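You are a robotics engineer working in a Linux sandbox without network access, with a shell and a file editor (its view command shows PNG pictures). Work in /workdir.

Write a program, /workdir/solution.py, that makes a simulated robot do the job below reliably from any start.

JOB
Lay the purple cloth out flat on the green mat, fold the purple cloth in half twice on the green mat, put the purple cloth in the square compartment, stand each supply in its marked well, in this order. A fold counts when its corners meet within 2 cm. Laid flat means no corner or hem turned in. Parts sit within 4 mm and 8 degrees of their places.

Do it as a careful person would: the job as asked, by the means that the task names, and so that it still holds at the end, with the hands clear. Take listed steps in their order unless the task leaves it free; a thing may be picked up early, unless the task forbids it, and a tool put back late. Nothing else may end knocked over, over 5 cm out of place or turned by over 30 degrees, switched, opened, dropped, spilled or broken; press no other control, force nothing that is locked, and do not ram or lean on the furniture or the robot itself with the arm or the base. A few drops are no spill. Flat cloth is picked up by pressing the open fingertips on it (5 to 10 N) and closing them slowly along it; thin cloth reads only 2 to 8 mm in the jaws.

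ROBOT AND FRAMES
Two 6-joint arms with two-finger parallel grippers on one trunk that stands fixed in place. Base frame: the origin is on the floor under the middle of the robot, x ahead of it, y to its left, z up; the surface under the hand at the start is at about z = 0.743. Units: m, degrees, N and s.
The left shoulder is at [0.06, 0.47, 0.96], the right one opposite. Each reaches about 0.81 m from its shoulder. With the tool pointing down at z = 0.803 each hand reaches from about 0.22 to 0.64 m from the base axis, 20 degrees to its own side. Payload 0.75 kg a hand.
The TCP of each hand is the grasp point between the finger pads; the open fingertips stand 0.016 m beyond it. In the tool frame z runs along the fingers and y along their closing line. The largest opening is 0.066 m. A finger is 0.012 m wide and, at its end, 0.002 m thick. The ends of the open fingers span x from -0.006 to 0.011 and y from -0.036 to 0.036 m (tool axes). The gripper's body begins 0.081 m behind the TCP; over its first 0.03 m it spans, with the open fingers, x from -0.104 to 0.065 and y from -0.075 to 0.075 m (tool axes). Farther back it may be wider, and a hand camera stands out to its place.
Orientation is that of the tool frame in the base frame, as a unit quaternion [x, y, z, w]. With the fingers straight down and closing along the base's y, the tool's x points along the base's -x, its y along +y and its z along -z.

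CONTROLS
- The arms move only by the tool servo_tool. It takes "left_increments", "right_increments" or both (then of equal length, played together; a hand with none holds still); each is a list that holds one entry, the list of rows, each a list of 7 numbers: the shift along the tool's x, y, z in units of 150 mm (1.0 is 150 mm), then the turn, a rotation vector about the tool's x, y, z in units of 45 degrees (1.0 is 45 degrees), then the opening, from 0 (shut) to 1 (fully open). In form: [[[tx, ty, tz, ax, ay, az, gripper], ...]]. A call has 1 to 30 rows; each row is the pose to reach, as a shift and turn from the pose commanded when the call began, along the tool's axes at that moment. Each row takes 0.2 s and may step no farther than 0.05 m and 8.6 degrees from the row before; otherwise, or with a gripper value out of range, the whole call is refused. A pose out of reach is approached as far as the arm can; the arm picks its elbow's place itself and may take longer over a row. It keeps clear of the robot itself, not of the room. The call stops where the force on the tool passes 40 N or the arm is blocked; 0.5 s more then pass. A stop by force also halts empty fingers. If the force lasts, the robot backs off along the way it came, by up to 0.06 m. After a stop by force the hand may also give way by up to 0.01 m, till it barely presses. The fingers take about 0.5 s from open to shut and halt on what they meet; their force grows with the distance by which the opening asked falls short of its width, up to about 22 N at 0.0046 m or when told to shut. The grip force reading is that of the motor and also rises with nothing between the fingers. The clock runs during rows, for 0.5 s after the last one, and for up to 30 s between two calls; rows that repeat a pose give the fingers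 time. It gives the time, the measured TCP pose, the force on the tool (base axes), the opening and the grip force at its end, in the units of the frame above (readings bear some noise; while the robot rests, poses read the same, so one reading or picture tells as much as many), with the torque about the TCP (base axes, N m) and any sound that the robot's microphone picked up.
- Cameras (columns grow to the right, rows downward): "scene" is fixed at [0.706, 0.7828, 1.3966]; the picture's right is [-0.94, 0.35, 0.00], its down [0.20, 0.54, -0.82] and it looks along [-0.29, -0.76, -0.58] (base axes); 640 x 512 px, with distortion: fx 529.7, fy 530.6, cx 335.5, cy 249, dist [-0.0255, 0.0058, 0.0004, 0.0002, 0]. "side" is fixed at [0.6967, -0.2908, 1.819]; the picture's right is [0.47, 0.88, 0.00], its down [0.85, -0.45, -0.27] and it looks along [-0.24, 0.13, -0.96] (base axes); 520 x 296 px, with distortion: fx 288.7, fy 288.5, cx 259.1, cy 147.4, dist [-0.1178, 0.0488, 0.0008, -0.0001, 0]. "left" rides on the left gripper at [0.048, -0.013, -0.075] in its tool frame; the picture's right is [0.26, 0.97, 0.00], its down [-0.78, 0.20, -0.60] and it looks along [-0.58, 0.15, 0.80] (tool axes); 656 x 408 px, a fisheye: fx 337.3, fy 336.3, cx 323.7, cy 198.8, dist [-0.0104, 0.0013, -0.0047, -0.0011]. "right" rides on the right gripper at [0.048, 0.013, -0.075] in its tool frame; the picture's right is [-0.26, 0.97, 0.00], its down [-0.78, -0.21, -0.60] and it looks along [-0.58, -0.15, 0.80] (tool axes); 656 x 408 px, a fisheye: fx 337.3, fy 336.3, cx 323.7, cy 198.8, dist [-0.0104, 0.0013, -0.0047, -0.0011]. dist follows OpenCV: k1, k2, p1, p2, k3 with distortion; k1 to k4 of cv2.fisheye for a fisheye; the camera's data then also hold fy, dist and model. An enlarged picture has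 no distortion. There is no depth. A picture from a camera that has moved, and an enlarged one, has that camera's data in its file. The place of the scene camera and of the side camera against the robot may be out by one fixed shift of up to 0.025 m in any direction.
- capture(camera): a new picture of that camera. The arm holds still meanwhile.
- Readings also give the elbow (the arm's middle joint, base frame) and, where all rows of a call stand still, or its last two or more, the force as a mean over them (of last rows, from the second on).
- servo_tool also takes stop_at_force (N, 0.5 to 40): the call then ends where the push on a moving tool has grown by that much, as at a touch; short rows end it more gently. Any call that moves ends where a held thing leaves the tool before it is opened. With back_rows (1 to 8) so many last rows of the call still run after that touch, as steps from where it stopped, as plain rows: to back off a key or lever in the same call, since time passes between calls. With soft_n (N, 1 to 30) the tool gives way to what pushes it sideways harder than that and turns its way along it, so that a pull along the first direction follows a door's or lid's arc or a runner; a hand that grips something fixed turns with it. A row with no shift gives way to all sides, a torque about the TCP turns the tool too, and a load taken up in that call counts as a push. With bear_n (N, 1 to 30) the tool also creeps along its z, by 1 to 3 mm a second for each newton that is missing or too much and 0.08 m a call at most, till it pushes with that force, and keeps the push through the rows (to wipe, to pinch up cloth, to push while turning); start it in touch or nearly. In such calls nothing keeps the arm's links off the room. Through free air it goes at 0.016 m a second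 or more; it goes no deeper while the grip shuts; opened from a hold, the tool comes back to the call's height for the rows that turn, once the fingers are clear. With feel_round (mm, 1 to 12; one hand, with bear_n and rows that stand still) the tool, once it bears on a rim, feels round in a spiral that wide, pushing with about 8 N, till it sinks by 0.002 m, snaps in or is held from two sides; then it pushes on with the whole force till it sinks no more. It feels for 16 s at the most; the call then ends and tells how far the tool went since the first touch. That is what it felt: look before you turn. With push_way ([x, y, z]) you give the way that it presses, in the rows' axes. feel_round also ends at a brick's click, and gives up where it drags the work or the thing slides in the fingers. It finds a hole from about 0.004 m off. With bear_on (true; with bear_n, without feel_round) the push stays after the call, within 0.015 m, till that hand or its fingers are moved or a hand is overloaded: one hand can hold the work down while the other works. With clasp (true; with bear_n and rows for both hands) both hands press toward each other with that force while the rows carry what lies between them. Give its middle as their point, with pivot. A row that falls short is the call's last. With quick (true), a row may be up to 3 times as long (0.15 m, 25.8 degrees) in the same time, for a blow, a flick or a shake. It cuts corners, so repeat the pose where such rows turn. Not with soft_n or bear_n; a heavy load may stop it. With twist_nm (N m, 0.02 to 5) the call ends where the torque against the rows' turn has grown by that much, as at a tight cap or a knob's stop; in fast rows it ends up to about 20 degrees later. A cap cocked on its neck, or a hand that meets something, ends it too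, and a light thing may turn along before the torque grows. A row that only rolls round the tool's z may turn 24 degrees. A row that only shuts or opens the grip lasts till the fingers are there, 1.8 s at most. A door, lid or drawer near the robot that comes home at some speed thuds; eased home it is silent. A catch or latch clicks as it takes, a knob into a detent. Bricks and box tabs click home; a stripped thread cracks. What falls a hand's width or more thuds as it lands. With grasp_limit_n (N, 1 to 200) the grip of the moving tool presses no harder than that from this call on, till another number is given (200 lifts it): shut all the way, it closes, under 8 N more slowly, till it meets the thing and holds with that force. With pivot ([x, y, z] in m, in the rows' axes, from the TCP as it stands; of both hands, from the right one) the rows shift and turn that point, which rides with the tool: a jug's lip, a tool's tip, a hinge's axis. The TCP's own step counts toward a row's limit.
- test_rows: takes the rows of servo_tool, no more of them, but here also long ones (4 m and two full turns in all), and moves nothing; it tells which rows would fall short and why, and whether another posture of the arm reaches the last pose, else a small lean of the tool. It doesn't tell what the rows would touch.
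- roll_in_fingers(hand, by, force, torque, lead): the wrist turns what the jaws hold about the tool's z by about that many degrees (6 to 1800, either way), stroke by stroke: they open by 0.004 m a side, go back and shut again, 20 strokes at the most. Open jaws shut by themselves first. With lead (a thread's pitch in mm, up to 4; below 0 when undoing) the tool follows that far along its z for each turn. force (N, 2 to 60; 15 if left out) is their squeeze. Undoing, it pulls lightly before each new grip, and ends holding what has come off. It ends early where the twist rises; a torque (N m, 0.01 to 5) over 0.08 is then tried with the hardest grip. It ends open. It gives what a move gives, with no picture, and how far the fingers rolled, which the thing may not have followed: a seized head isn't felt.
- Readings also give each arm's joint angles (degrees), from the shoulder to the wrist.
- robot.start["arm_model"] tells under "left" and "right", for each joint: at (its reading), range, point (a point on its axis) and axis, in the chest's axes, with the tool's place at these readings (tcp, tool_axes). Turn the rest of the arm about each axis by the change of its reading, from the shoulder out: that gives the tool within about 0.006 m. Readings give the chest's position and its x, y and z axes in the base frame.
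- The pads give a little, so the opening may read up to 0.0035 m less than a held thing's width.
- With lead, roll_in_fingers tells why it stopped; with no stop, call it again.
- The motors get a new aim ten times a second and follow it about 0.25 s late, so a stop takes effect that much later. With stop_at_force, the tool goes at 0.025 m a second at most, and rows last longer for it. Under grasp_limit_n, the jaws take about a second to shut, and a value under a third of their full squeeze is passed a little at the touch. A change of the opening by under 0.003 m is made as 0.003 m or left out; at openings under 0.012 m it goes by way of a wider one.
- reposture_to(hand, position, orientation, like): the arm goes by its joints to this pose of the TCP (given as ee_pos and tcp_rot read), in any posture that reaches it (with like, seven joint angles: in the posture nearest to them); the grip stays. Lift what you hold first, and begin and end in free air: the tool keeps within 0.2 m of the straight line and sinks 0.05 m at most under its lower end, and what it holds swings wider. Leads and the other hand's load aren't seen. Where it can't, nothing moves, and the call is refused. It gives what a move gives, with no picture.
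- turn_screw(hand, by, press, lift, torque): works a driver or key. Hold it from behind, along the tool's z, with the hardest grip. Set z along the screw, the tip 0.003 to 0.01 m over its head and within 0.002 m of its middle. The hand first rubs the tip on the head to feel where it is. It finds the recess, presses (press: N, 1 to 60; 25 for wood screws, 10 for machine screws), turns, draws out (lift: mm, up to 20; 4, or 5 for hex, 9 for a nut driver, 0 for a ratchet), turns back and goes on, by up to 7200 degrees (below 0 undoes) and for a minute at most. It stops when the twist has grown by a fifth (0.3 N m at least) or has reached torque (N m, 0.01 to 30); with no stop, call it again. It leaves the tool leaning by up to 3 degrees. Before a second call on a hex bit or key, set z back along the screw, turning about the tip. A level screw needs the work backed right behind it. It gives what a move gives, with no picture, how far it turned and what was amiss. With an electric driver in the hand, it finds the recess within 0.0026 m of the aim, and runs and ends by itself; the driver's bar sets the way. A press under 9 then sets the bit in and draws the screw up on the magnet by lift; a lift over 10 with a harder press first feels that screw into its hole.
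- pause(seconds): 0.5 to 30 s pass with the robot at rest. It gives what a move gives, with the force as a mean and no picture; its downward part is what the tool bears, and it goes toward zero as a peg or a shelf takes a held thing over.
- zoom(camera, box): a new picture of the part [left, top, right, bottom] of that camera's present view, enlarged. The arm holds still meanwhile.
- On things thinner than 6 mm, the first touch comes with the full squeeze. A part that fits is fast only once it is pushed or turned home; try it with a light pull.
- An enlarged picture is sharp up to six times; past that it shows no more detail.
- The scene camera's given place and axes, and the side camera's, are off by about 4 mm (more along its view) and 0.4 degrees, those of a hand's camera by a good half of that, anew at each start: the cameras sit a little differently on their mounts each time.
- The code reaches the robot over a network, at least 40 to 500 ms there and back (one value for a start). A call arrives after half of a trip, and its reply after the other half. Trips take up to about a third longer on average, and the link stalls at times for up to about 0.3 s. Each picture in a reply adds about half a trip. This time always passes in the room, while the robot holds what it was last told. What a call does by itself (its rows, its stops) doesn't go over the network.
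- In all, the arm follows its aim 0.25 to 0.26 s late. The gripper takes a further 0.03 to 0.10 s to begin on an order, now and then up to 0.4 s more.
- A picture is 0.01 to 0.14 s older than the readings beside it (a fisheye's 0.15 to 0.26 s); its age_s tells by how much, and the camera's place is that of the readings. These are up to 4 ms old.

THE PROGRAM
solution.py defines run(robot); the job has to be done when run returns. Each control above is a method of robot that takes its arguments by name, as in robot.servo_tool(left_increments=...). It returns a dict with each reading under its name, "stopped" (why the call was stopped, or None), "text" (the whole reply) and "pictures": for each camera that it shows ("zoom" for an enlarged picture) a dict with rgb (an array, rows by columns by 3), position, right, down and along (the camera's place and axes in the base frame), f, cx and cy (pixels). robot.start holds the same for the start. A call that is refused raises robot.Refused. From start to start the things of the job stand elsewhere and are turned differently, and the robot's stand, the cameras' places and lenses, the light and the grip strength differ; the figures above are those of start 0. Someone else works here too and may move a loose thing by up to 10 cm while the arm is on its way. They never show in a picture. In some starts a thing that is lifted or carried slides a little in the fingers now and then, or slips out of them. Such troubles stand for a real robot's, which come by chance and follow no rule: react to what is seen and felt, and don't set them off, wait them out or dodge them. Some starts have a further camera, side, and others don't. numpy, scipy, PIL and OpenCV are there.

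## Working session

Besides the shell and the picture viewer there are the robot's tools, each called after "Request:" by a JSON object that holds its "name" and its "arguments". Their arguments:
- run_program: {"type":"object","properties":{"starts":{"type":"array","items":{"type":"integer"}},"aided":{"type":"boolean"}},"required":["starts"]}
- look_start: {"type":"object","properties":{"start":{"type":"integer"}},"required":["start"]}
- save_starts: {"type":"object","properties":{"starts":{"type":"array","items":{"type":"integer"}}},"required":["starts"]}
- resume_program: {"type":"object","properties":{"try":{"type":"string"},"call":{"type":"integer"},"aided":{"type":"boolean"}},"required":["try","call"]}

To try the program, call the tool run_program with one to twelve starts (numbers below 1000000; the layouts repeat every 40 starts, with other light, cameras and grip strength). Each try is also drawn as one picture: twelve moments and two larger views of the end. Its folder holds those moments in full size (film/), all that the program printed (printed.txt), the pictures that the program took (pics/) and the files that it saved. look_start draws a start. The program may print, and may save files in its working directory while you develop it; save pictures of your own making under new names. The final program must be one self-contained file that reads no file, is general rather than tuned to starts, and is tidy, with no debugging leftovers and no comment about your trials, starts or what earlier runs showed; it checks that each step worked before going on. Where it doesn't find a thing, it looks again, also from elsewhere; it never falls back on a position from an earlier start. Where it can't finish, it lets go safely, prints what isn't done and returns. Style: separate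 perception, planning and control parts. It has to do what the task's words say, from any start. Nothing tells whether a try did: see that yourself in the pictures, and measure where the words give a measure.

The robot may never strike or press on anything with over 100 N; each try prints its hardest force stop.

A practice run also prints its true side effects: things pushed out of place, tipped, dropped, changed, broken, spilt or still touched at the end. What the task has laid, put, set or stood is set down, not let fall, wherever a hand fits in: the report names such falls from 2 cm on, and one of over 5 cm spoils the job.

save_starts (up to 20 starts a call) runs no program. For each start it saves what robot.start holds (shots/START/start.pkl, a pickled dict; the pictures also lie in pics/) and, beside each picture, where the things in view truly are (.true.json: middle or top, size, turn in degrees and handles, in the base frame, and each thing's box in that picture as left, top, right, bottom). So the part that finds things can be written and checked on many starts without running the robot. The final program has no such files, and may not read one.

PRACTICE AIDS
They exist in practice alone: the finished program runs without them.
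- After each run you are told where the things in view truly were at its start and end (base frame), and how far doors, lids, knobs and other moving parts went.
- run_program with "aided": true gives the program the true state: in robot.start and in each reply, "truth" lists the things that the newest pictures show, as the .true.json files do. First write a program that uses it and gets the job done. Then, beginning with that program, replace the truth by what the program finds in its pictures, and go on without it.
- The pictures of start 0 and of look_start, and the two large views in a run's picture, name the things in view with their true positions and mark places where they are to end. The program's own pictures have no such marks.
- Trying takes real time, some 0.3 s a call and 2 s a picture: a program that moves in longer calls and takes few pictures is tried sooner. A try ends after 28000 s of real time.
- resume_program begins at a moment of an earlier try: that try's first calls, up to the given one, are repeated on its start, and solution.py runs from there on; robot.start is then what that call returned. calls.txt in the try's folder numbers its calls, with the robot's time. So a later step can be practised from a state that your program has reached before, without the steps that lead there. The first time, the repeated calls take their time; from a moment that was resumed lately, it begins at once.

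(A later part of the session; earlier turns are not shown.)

Request:
{"name": "run_program", "arguments": {"starts": [160,161,162,163,164,165,166,167,168,169,171,177], "aided": true}}

```text
start 160: the program ran to its end; ended at 789 s after 387 calls; force stops 0; side effects: kit crepe is still touched; picture: runs/035_start160/film.png
truly, at the start (base frame, m): purple cloth middle [0.605, 0.352, 0.762], its own corners [[0.504, 0.399, 0.741], [0.586, 0.323, 0.741], [0.605, 0.249, 0.741], [0.646, 0.43, 0.741]], 18% lying open; green mat top [0.525, -0.04, 0.743], turned -90.0 degrees; square compartment top [0.552, -0.395, 0.745], turned -90.0 degrees; small foam ball middle [0.478, 0.426, 0.762], turned 7.0 degrees; small glue pot middle [0.48, 0.291, 0.761], turned -96.0 degrees; blue pin tube middle [0.483, 0.227, 0.764], turned -100.0 degrees; red ribbon roll middle [0.353, 0.324, 0.755], turned 89.0 degrees; gold thread bobbin middle [0.35, 0.438, 0.76], turned -61.0 degrees
truly, at the end (base frame, m): purple cloth middle [0.441, -0.028, 0.751], its own corners [[0.423, -0.214, 0.744], [0.589, -0.104, 0.744], [0.411, 0.142, 0.744], [0.436, 0.109, 0.766]], 47% lying open; green mat top [0.525, -0.04, 0.743], turned -90.0 degrees; square compartment top [0.552, -0.395, 0.745], turned -90.0 degrees; small foam ball middle [0.478, 0.426, 0.762], turned 7.0 degrees; small glue pot middle [0.48, 0.291, 0.761], turned -96.0 degrees; blue pin tube middle [0.483, 0.227, 0.764], turned -100.0 degrees; red ribbon roll middle [0.353, 0.324, 0.755], turned 89.0 degrees; gold thread bobbin middle [0.35, 0.438, 0.76], turned -61.0 degrees; wooden kit case middle [0.51, -0.395, 0.752], turned -90.0 degrees
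TimeoutError: practice time limit

start 161: the program ran to its end; ended at 919 s after 484 calls; force stops 0; side effects: kit crepe is still touched; picture: runs/035_start161/film.png
truly, at the start (base frame, m): purple cloth middle [0.511, 0.307, 0.759], its own corners [[0.429, 0.35, 0.741], [0.479, 0.272, 0.741], [0.472, 0.205, 0.741], [0.633, 0.333, 0.743]], 22% lying open; green mat top [0.425, -0.04, 0.743], turned -90.0 degrees; square compartment top [0.452, -0.395, 0.745], turned -90.0 degrees; small foam ball middle [0.295, 0.341, 0.762], turned 97.0 degrees; small glue pot middle [0.466, 0.414, 0.761], turned -123.0 degrees; blue pin tube middle [0.356, 0.336, 0.764], turned 62.0 degrees; red ribbon roll middle [0.268, 0.268, 0.755], turned 174.0 degrees; gold thread bobbin middle [0.28, 0.205, 0.76], turned 173.0 degrees
truly, at the end (base frame, m): purple cloth middle [0.44, -0.378, 0.758], its own corners [[0.496, -0.282, 0.783], [0.531, -0.298, 0.746], [0.309, -0.312, 0.753], [0.423, -0.269, 0.751]], 31% lying open; green mat top [0.425, -0.04, 0.743], turned -90.0 degrees; square compartment top [0.451, -0.397, 0.745], turned -90.0 degrees; small foam ball middle [0.293, -0.315, 0.77], turned 98.0 degrees; small glue pot middle [0.466, 0.414, 0.761], turned -123.0 degrees; blue pin tube middle [0.297, -0.441, 0.772], turned 64.0 degrees; red ribbon roll middle [0.375, -0.151, 0.758], turned 171.0 degrees; gold thread bobbin middle [0.297, -0.361, 0.768], turned 172.0 degrees; wooden kit case middle [0.409, -0.397, 0.752], turned -90.0 degrees
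Setback: the thread bobbin is out of reach.
Setback: the thread bobbin could not be made out.
Setback: the thread bobbin could not be made out.
Setback: the thread bobbin is out of reach.
Setback: the thread bobbin is out of reach.
Setback: the ribbon roll would not go into its well.
TimeoutError: practice time limit

start 162: the program ran to its end; ended at 883 s after 448 calls; force stops 0; side effects: kit ball is still touched; picture: runs/035_start162/film.png
truly, at the start (base frame, m): purple cloth middle [0.493, 0.319, 0.762], its own corners [[0.431, 0.41, 0.741], [0.456, 0.296, 0.741], [0.454, 0.218, 0.741], [0.588, 0.375, 0.741]], 21% lying open; green mat top [0.425, -0.04, 0.743], turned -90.0 degrees; square compartment top [0.452, -0.395, 0.745], turned -90.0 degrees; small foam ball middle [0.318, 0.416, 0.762], turned -176.0 degrees; small glue pot middle [0.283, 0.287, 0.761], turned -179.0 degrees; blue pin tube middle [0.38, 0.318, 0.764], turned 25.0 degrees; red ribbon roll middle [0.393, 0.389, 0.755], turned -64.0 degrees; gold thread bobbin middle [0.263, 0.233, 0.76], turned 78.0 degrees
truly, at the end (base frame, m): purple cloth middle [0.464, -0.377, 0.757], its own corners [[0.493, -0.292, 0.758], [0.416, -0.277, 0.768], [0.388, -0.267, 0.777], [0.585, -0.3, 0.754]], 28% lying open; green mat top [0.425, -0.04, 0.743], turned -90.0 degrees; square compartment top [0.452, -0.397, 0.745], turned -90.0 degrees; small foam ball middle [0.297, -0.317, 0.79], turned -172.0 degrees; small glue pot middle [0.298, -0.48, 0.769], turned 178.0 degrees; blue pin tube middle [0.298, -0.44, 0.772], turned 26.0 degrees; red ribbon roll middle [0.298, -0.401, 0.763], turned -59.0 degrees; gold thread bobbin middle [0.296, -0.356, 0.779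], turned 77.0 degrees; wooden kit case middle [0.41, -0.397, 0.752], turned -90.0 degrees
Setback: the thread bobbin is out of reach.
Setback: the thread bobbin is out of reach.
TimeoutError: practice time limit

start 163: the program ran to its end; ended at 731 s after 441 calls; force stops 0; side effects: none; picture: runs/035_start163/film.png
truly, at the start (base frame, m): purple cloth middle [0.518, 0.305, 0.76], its own corners [[0.438, 0.366, 0.741], [0.491, 0.267, 0.741], [0.502, 0.184, 0.741], [0.623, 0.32, 0.742]], 21% lying open; green mat top [0.425, -0.04, 0.743], turned -90.0 degrees; square compartment top [0.452, -0.395, 0.745], turned -90.0 degrees; small foam ball middle [0.309, 0.388, 0.762], turned 131.0 degrees; small glue pot middle [0.326, 0.229, 0.761], turned -176.0 degrees; blue pin tube middle [0.395, 0.439, 0.764], turned -85.0 degrees; red ribbon roll middle [0.321, 0.311, 0.755], turned -90.0 degrees; gold thread bobbin middle [0.375, 0.328, 0.76], turned -111.0 degrees; wooden kit case middle [0.41, -0.395, 0.752], turned -90.0 degrees
truly, at the end (base frame, m): purple cloth middle [0.431, 0.019, 0.746], its own corners [[0.276, 0.163, 0.751], [0.582, 0.177, 0.755], [0.58, -0.142, 0.746], [0.271, -0.14, 0.745]], 92% lying open; green mat top [0.425, -0.04, 0.743], turned -90.0 degrees; square compartment top [0.452, -0.395, 0.745], turned -90.0 degrees; small foam ball middle [0.309, 0.388, 0.762], turned 131.0 degrees; small glue pot middle [0.326, 0.229, 0.761], turned -176.0 degrees; blue pin tube middle [0.395, 0.439, 0.764], turned -85.0 degrees; red ribbon roll middle [0.321, 0.311, 0.755], turned -90.0 degrees; gold thread bobbin middle [0.375, 0.328, 0.76], turned -111.0 degrees; wooden kit case middle [0.41, -0.395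, 0.752], turned -90.0 degrees
TimeoutError: practice time limit

start 164: the program ran to its end; ended at 732 s after 419 calls; force stops 0; side effects: none; picture: runs/035_start164/film.png
truly, at the start (base frame, m): purple cloth middle [0.533, 0.323, 0.762], its own corners [[0.449, 0.377, 0.741], [0.502, 0.286, 0.741], [0.503, 0.214, 0.741], [0.653, 0.369, 0.743]], 21% lying open; green mat top [0.475, -0.04, 0.743], turned -90.0 degrees; square compartment top [0.502, -0.395, 0.745], turned -90.0 degrees; small foam ball middle [0.43, 0.313, 0.762], turned -84.0 degrees; small glue pot middle [0.328, 0.225, 0.761], turned -143.0 degrees; blue pin tube middle [0.412, 0.246, 0.764], turned 143.0 degrees; red ribbon roll middle [0.308, 0.42, 0.755], turned -12.0 degrees; gold thread bobbin middle [0.37, 0.315, 0.76], turned 8.0 degrees; wooden kit case middle [0.46, -0.395, 0.752], turned -90.0 degrees
truly, at the end (base frame, m): purple cloth middle [0.493, -0.372, 0.754], its own corners [[0.469, -0.257, 0.755], [0.551, -0.287, 0.767], [0.603, -0.309, 0.768], [0.38, -0.309, 0.765]], 32% lying open; green mat top [0.475, -0.04, 0.743], turned -90.0 degrees; square compartment top [0.5, -0.397, 0.745], turned -90.0 degrees; small foam ball middle [0.345, -0.318, 0.77], turned -86.0 degrees; small glue pot middle [0.345, -0.48, 0.769], turned -80.0 degrees; blue pin tube middle [0.346, -0.441, 0.772], turned 148.0 degrees; red ribbon roll middle [0.346, -0.402, 0.763], turned -13.0 degrees; gold thread bobbin middle [0.346, -0.361, 0.768], turned -14.0 degrees; wooden kit case middle [0.458, -0.398, 0.752], turned -90.0 degrees

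start 165: the program ran to its end; ended at 762 s after 458 calls; force stops 0; side effects: none; picture: runs/035_start165/film.png
truly, at the start (base frame, m): purple cloth middle [0.469, 0.286, 0.763], its own corners [[0.389, 0.356, 0.741], [0.44, 0.255, 0.741], [0.431, 0.181, 0.741], [0.537, 0.352, 0.741]], 20% lying open; green mat top [0.375, -0.04, 0.743], turned -90.0 degrees; square compartment top [0.402, -0.395, 0.745], turned -90.0 degrees; small foam ball middle [0.405, 0.425, 0.762], turned 96.0 degrees; small glue pot middle [0.32, 0.236, 0.761], turned -145.0 degrees; blue pin tube middle [0.337, 0.332, 0.764], turned 37.0 degrees; red ribbon roll middle [0.239, 0.245, 0.755], turned -146.0 degrees; gold thread bobbin middle [0.234, 0.366, 0.76], turned 34.0 degrees; wooden kit case middle [0.36, -0.395, 0.752], turned -90.0 degrees
truly, at the end (base frame, m): purple cloth middle [0.401, -0.378, 0.754], its own corners [[0.479, -0.317, 0.746], [0.465, -0.318, 0.756], [0.506, -0.307, 0.751], [0.469, -0.37, 0.747]], 29% lying open; green mat top [0.375, -0.04, 0.743], turned -90.0 degrees; square compartment top [0.402, -0.395, 0.745], turned -90.0 degrees; small foam ball middle [0.251, -0.313, 0.77], turned 99.0 degrees; small glue pot middle [0.248, -0.478, 0.769], turned -145.0 degrees; blue pin tube middle [0.249, -0.438, 0.772], turned 36.0 degrees; red ribbon roll middle [0.249, -0.4, 0.763], turned -146.0 degrees; gold thread bobbin middle [0.249, -0.359, 0.768], turned 14.0 degrees; wooden kit case middle [0.36, -0.395, 0.752], turned -90.0 degrees

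start 166: the program ran to its end; ended at 779 s after 480 calls; force stops 0; side effects: none; picture: runs/035_start166/film.png
truly, at the start (base frame, m): purple cloth middle [0.525, 0.302, 0.763], its own corners [[0.456, 0.383, 0.741], [0.485, 0.268, 0.741], [0.479, 0.192, 0.741], [0.649, 0.363, 0.742]], 26% lying open; green mat top [0.425, -0.04, 0.743], turned -90.0 degrees; square compartment top [0.452, -0.395, 0.745], turned -90.0 degrees; small foam ball middle [0.334, 0.355, 0.762], turned 18.0 degrees; small glue pot middle [0.307, 0.288, 0.761], turned 159.0 degrees; blue pin tube middle [0.347, 0.22, 0.764], turned -168.0 degrees; red ribbon roll middle [0.42, 0.46, 0.755], turned 156.0 degrees; gold thread bobbin middle [0.366, 0.291, 0.76], turned -18.0 degrees
truly, at the end (base frame, m): purple cloth middle [0.436, -0.393, 0.751], its own corners [[0.502, -0.3, 0.746], [0.51, -0.328, 0.754], [0.493, -0.294, 0.748], [0.511, -0.302, 0.751]], 26% lying open; green mat top [0.425, -0.04, 0.743], turned -90.0 degrees; square compartment top [0.449, -0.398, 0.745], turned -90.0 degrees; small foam ball middle [0.334, 0.355, 0.762], turned 18.0 degrees; small glue pot middle [0.296, -0.481, 0.769], turned 160.0 degrees; blue pin tube middle [0.295, -0.441, 0.772], turned -168.0 degrees; red ribbon roll middle [0.296, -0.404, 0.763], turned 169.0 degrees; gold thread bobbin middle [0.295, -0.362, 0.768], turned -17.0 degrees; wooden kit case middle [0.407, -0.398, 0.752], turned -90.0 degrees
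Setback: the foam ball is out of reach.
Setback: the foam ball is out of reach.
Setback: the foam ball is out of reach.
Setback: the foam ball is out of reach.
Setback: the foam ball is out of reach.
Setback: the foam ball is out of reach.
Setback: the foam ball is out of reach.
Setback: the foam ball is out of reach.
Setback: the foam ball is out of reach.
Setback: the foam ball is out of reach.
Setback: the foam ball is out of reach.
Setback: the foam ball is out of reach.

start 167: the program ran to its end; ended at 626 s after 404 calls; force stops 0; side effects: none; picture: runs/035_start167/film.png
truly, at the start (base frame, m): purple cloth middle [0.509, 0.316, 0.761], its own corners [[0.459, 0.428, 0.752], [0.447, 0.271, 0.741], [0.455, 0.208, 0.741], [0.58, 0.387, 0.741]], 24% lying open; green mat top [0.425, -0.04, 0.743], turned -90.0 degrees; square compartment top [0.452, -0.395, 0.745], turned -90.0 degrees; small foam ball middle [0.267, 0.352, 0.762], turned 103.0 degrees; small glue pot middle [0.358, 0.309, 0.761], turned -131.0 degrees; blue pin tube middle [0.463, 0.388, 0.764], turned 133.0 degrees; red ribbon roll middle [0.384, 0.431, 0.755], turned -39.0 degrees; gold thread bobbin middle [0.351, 0.228, 0.76], turned -143.0 degrees
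truly, at the end (base frame, m): purple cloth middle [0.454, -0.371, 0.756], its own corners [[0.538, -0.311, 0.746], [0.556, -0.301, 0.764], [0.466, -0.241, 0.753], [0.353, -0.285, 0.765]], 29% lying open; green mat top [0.425, -0.04, 0.743], turned -90.0 degrees; square compartment top [0.452, -0.396, 0.745], turned -90.0 degrees; small foam ball middle [0.299, -0.315, 0.77], turned 102.0 degrees; small glue pot middle [0.298, -0.478, 0.769], turned -132.0 degrees; blue pin tube middle [0.299, -0.439, 0.772], turned 133.0 degrees; red ribbon roll middle [0.298, -0.401, 0.763], turned -38.0 degrees; gold thread bobbin middle [0.298, -0.359, 0.768], turned -145.0 degrees; wooden kit case middle [0.41, -0.396, 0.752], turned -90.0 degrees

start 168: the program ran to its end; ended at 742 s after 381 calls; force stops 0; side effects: kit crepe is still touched; picture: runs/035_start168/film.png
truly, at the start (base frame, m): purple cloth middle [0.662, 0.312, 0.761], its own corners [[0.601, 0.4, 0.741], [0.57, 0.289, 0.741], [0.581, 0.257, 0.742], [0.705, 0.332, 0.78]], 20% lying open; green mat top [0.525, -0.04, 0.743], turned -90.0 degrees; square compartment top [0.552, -0.395, 0.745], turned -90.0 degrees; small foam ball middle [0.385, 0.367, 0.762], turned -76.0 degrees; small glue pot middle [0.381, 0.285, 0.761], turned -175.0 degrees; blue pin tube middle [0.443, 0.372, 0.764], turned 106.0 degrees; red ribbon roll middle [0.35, 0.22, 0.755], turned -3.0 degrees; gold thread bobbin middle [0.491, 0.227, 0.76], turned 126.0 degrees; wooden kit case middle [0.51, -0.395, 0.752], turned -90.0 degrees
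truly, at the end (base frame, m): purple cloth middle [0.708, 0.004, 0.963], its own corners [[0.711, -0.155, 1.12], [0.714, -0.146, 0.794], [0.642, 0.163, 0.813], [0.707, 0.141, 1.111]], 12% lying open; green mat top [0.525, -0.04, 0.743], turned -90.0 degrees; square compartment top [0.552, -0.395, 0.745], turned -90.0 degrees; small foam ball middle [0.385, 0.367, 0.762], turned -76.0 degrees; small glue pot middle [0.381, 0.285, 0.761], turned -175.0 degrees; blue pin tube middle [0.443, 0.372, 0.764], turned 106.0 degrees; red ribbon roll middle [0.35, 0.22, 0.755], turned -3.0 degrees; gold thread bobbin middle [0.492, 0.229, 0.76], turned 129.0 degrees
TimeoutError: practice time limit

start 169: the program ran to its end; ended at 706 s after 440 calls; force stops 0; side effects: none; picture: runs/035_start169/film.png
truly, at the start (base frame, m): purple cloth middle [0.543, 0.315, 0.764], its own corners [[0.48, 0.409, 0.741], [0.48, 0.29, 0.741], [0.474, 0.235, 0.743], [0.617, 0.385, 0.747]], 20% lying open; green mat top [0.425, -0.04, 0.743], turned -90.0 degrees; square compartment top [0.452, -0.395, 0.745], turned -90.0 degrees; small foam ball middle [0.387, 0.381, 0.762], turned -85.0 degrees; small glue pot middle [0.262, 0.223, 0.761], turned 122.0 degrees; blue pin tube middle [0.279, 0.403, 0.764], turned -134.0 degrees; red ribbon roll middle [0.391, 0.236, 0.755], turned 4.0 degrees; gold thread bobbin middle [0.299, 0.287, 0.76], turned -27.0 degrees
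truly, at the end (base frame, m): purple cloth middle [0.452, -0.387, 0.755], its own corners [[0.5, -0.294, 0.757], [0.373, -0.304, 0.749], [0.384, -0.323, 0.772], [0.507, -0.325, 0.748]], 25% lying open; green mat top [0.425, -0.04, 0.743], turned -90.0 degrees; square compartment top [0.451, -0.399, 0.745], turned -90.0 degrees; small foam ball middle [0.297, -0.319, 0.77], turned -84.0 degrees; small glue pot middle [0.298, -0.482, 0.769], turned 119.0 degrees; blue pin tube middle [0.298, -0.443, 0.772], turned -134.0 degrees; red ribbon roll middle [0.297, -0.405, 0.763], turned 12.0 degrees; gold thread bobbin middle [0.297, -0.364, 0.768], turned -28.0 degrees; wooden kit case middle [0.409, -0.399, 0.752], turned -90.0 degrees

start 171: the program ran to its end; ended at 904 s after 527 calls; force stops 0; side effects: kit crepe is still touched; picture: runs/035_start171/film.png
truly, at the start (base frame, m): purple cloth middle [0.594, 0.295, 0.759], its own corners [[0.511, 0.334, 0.741], [0.564, 0.256, 0.741], [0.56, 0.185, 0.741], [0.709, 0.332, 0.744]], 22% lying open; green mat top [0.475, -0.04, 0.743], turned -90.0 degrees; square compartment top [0.502, -0.395, 0.745], turned -90.0 degrees; small foam ball middle [0.413, 0.321, 0.762], turned -142.0 degrees; small glue pot middle [0.337, 0.242, 0.761], turned -37.0 degrees; blue pin tube middle [0.387, 0.401, 0.764], turned -7.0 degrees; red ribbon roll middle [0.402, 0.243, 0.755], turned 101.0 degrees; gold thread bobbin middle [0.311, 0.451, 0.76], turned -41.0 degrees; wooden kit case middle [0.46, -0.395, 0.752], turned -90.0 degrees
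truly, at the end (base frame, m): purple cloth middle [0.412, -0.009, 0.745], its own corners [[0.571, -0.184, 0.744], [0.578, 0.147, 0.744], [0.291, 0.166, 0.756], [0.314, -0.145, 0.745]], 87% lying open; green mat top [0.475, -0.04, 0.743], turned -90.0 degrees; square compartment top [0.502, -0.395, 0.745], turned -90.0 degrees; small foam ball middle [0.413, 0.321, 0.762], turned -142.0 degrees; small glue pot middle [0.337, 0.242, 0.761], turned -37.0 degrees; blue pin tube middle [0.387, 0.401, 0.764], turned -7.0 degrees; red ribbon roll middle [0.402, 0.243, 0.755], turned 101.0 degrees; gold thread bobbin middle [0.311, 0.451, 0.76], turned -41.0 degrees; wooden kit case middle [0.46, -0.395, 0.752], turned -90.0 degrees
TimeoutError: practice time limit

start 177: the program ran to its end; ended at 815 s after 516 calls; force stops 0; side effects: none; picture: runs/035_start177/film.png
truly, at the start (base frame, m): purple cloth middle [0.533, 0.312, 0.766], its own corners [[0.482, 0.407, 0.741], [0.487, 0.288, 0.741], [0.468, 0.223, 0.741], [0.557, 0.383, 0.756]], 18% lying open; green mat top [0.425, -0.04, 0.743], turned -90.0 degrees; square compartment top [0.452, -0.395, 0.745], turned -90.0 degrees; small foam ball middle [0.276, 0.293, 0.762], turned -73.0 degrees; small glue pot middle [0.319, 0.213, 0.761], turned 55.0 degrees; blue pin tube middle [0.369, 0.327, 0.764], turned 68.0 degrees; red ribbon roll middle [0.387, 0.435, 0.755], turned 10.0 degrees; gold thread bobbin middle [0.379, 0.236, 0.76], turned 75.0 degrees
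truly, at the end (base frame, m): purple cloth middle [0.443, -0.382, 0.754], its own corners [[0.446, -0.27, 0.764], [0.481, -0.261, 0.758], [0.556, -0.347, 0.747], [0.515, -0.329, 0.756]], 29% lying open; green mat top [0.425, -0.04, 0.743], turned -90.0 degrees; square compartment top [0.452, -0.396, 0.745], turned -90.0 degrees; small foam ball middle [0.276, 0.293, 0.762], turned -73.0 degrees; small glue pot middle [0.299, -0.479, 0.769], turned 53.0 degrees; blue pin tube middle [0.298, -0.439, 0.772], turned 68.0 degrees; red ribbon roll middle [0.298, -0.399, 0.769], turned 12.0 degrees; gold thread bobbin middle [0.298, -0.359, 0.768], turned 75.0 degrees; wooden kit case middle [0.41, -0.396, 0.752], turned -90.0 degrees
Setback: the foam ball is out of reach.
Setback: the foam ball is out of reach.
Setback: the foam ball is out of reach.
Setback: the foam ball is out of reach.
Setback: the foam ball is out of reach.
Setback: the foam ball is out of reach.
Setback: the foam ball is out of reach.
Setback: the foam ball is out of reach.
Setback: the foam ball is out of reach.
Setback: the foam ball is out of reach.
Setback: the foam ball is out of reach.
Setback: the foam ball is out of reach.
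```

```bash
cd /workdir/dev; ls; cat res.sh; cat e26.py; cat common.py
```

```text
build.sh
common.py
dry.py
e26.py
ed.py
fz.py
harness.py
lg.sh
lib.py
nipstat.py
off.py
old
res.sh
seq2.py
src
tr.py
vm.py
#!/bin/bash
# res.sh RUN REGEX [width]
for d in $(ls -d /workdir/runs/$1_start* | sort -V); do grep -E "$2" $d/log.txt | sed -E "s/^\[#([0-9]+) [^]]*\] (RES )?/${d##*start}:\1 /; s/, /,/g; s/ +/ /g"; done | cut -c1-${3:-170}
DEADLINE = 2300
def gathered(rig, hold, tag, layers):
    if layers > 1:
        for h in hold: keep(rig.look(h), "pinch" + h)
    closeup(rig, middle_of(hold), "pinch", 0.12)
    cs = true_corners()[VARIANT["order"]] - middle_of(hold)
    say("RES pinch", tag, [round(rig.gap(h) * 1000, 1) for h in hold], mm(cs[:, :2]))
    if layers == 1: return holding(rig, hold)
    return holding(rig, hold) and abs(cs[0, 0] - cs[3, 0]) < 0.305
def experiment(robot):
    n = start_number(); VARIANT.update(bite=(0.024, 0.03)[n // 2 % 2])
    first = [(0.046, 13.0, False), (0.046, 13.0, True), (0.046, 8.0, True)][n % 3]
    VARIANT["pinches"] = [first, (0.046, 16.0, not first[2]), (0.052, 13.0, True), (0.058, 13.0, True), (0.064, 13.0, True)]
    rig = Rig(robot); park(rig); SPY.mat = mat = locate_mat(rig); calibrate_arms(rig, mat); park(rig); checkpoint(rig, "cal"); say("RES cams", rig.fixed)
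    for bite in (0.022, 0.03, 0.038, 0.03):
        try:
            if fetch_heap(rig, mat, bite): break
        except Setback as why: setback(why); retreat(rig, mat)
    centre = np.array([np.clip(0.45, mat[0] - 0.025, mat[0] + 0.025), mat[1] - 0.01, MAT_Z])
    for attempt in range(3):
        try:
            shape = lay_flat(rig, mat); note_flat(); checkpoint(rig, "flat")
            shape = fold_in_half(rig, shape, mat, centre, 1); draw(shape, {}, "F1"); checkpoint(rig, "F1"); say("RES fold1", mm(shape.sides())); stacked(rig, "released", heading(180.0))
            shape = position(rig, shape, mat, centre, -90 - skew_of(shape.quadrangle()), 0.012); checkpoint(rig, "T1"); stacked(rig, "turned", heading(90.0))
            shape = fold_in_half(rig, shape, mat, np.array([max(0.42, mat[0] - 0.08), mat[1] + 0.005, MAT_Z]), 2); draw(shape, {}, "F2"); checkpoint(rig, "F2"); say("RES fold2", mm(shape.sides())); stacked(rig, "released", heading(180.0))
            closeup(rig, at_height(shape.centre, MAT_Z), "F2s", 0.08)
            shape = stow_cloth(rig, shape, mat); draw(shape, {}, "box"); stacked(rig, "boxed", heading(-90.0)); checkpoint(rig, "box")
            c = at_height(shape.centre, MAT_Z); closeup(rig, c, "boxs", 0.08)
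            for yaw, off in ((90, [0.04, 0.04, 0.1]), (0, [0.0, 0.05, 0.1])):
                rig.go({"right": [rig.arms["right"].reaching(c + off, yaw)]}, opening=FULL_OPENING, rest=True); keep(rig.look("right"), "boxh")
            park(rig)
            break
        except Setback as why: setback(why); retreat(rig, mat)
    else: return
    bench = Bench(mat, survey_case(rig, mat)); stow_supplies(rig, bench); say("RES END", [s.name for s in bench.waiting])
TN = dict(zip(SUPPLIES, ("small glue pot", "blue pin tube", "red ribbon roll", "gold thread bobbin", "small foam ball")))
VARIANT = {}
def true_centre(s): return true(SPY.truth[TN[s]]["centre"]) if TN[s] in SPY.truth else np.zeros(3)
def true_tilt(s): return SPY.truth.get(TN[s], {}).get("tilt")
def true_case():
    t = SPY.truth.get("square compartment", dict(top=[0, 0, 0], yaw=0)); yaw = t["yaw"]; yaw = wrap(yaw, 90.0)
    return pose(at_height(true(t["top"]), RIM_Z), turn(UP * math.radians(yaw))) @ pose([-0.153, 0, 0])
def case_error(case): return mm((case - true_case())[:2, 3]) + [round(bearing(case[:3, 0]) - bearing(true_case()[:3, 0]), 1)]
def seat_error(s): return mm(true_centre(s) - well_of(true_case(), s) - UP * (s.height / 2 - WELL_DEPTH))
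def spread_of(cs): return mm(length(cs[:, None] - cs).max())
def nipped(rig, nips): say("RES nipped", [(h[0], round(rig.gap(h) * 1000, 1), mm(n.bite), round(tilt_of(n.tips[:3, 2]))) for h, n in nips.items()])
def setback(why): say("RES SETBACK", why, [l.split(" in ")[-1] for l in traceback.format_exc().split("\n") if l.startswith("  File")][1:])
def hanging(rig, hold):
    closeup(rig, middle_of({h: rig.tips(h) for h in hold}) - UP * 0.07, "hang", 0.13)
    say("RES hanging", [round(rig.gap(h) * 1000, 1) for h in hold], mm(true_corners()[VARIANT["order"]] - np.mean([rig.place(h) for h in hold], 0)))
def stacked(rig, tag, way, held=False):
    rig.robot.capture(camera=rig.fixed[-1]); cs = true_corners(); A = np.array([way, np.cross(UP, way), UP]).T
    if spread_of(cs) > 200:
        p = min(([(0, 1), (2, 3)], [(0, 3), (1, 2)]), key=lambda p: sum(length(cs[a] - cs[b]) for a, b in p)); top = VARIANT["near"]
        say("RES", tag[:8], [mm(np.append(((cs[a] - cs[b]) * (1 if a in top else -1) @ A)[:2], (cs[[a, b] if a in top else [b, a], 2] - MAT_Z))) for a, b in sorted(p, key=lambda k: -cs[k[0], 1])])
    else: say("RES", tag[:8], spread_of(cs), mm((cs[VARIANT["order"]] - at_height(cs.mean(0), MAT_Z)) @ A))
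def note_flat():
    cs = true_corners(); d = cs - cs.mean(0); k = lambda sx, sy: int((d[:, 0] * sx + d[:, 1] * sy).argmax())
    VARIANT["near"] = (k(-1, 1), k(-1, -1)); VARIANT["order"] = [k(1, 1), k(-1, 1), k(-1, -1), k(1, -1)]
```

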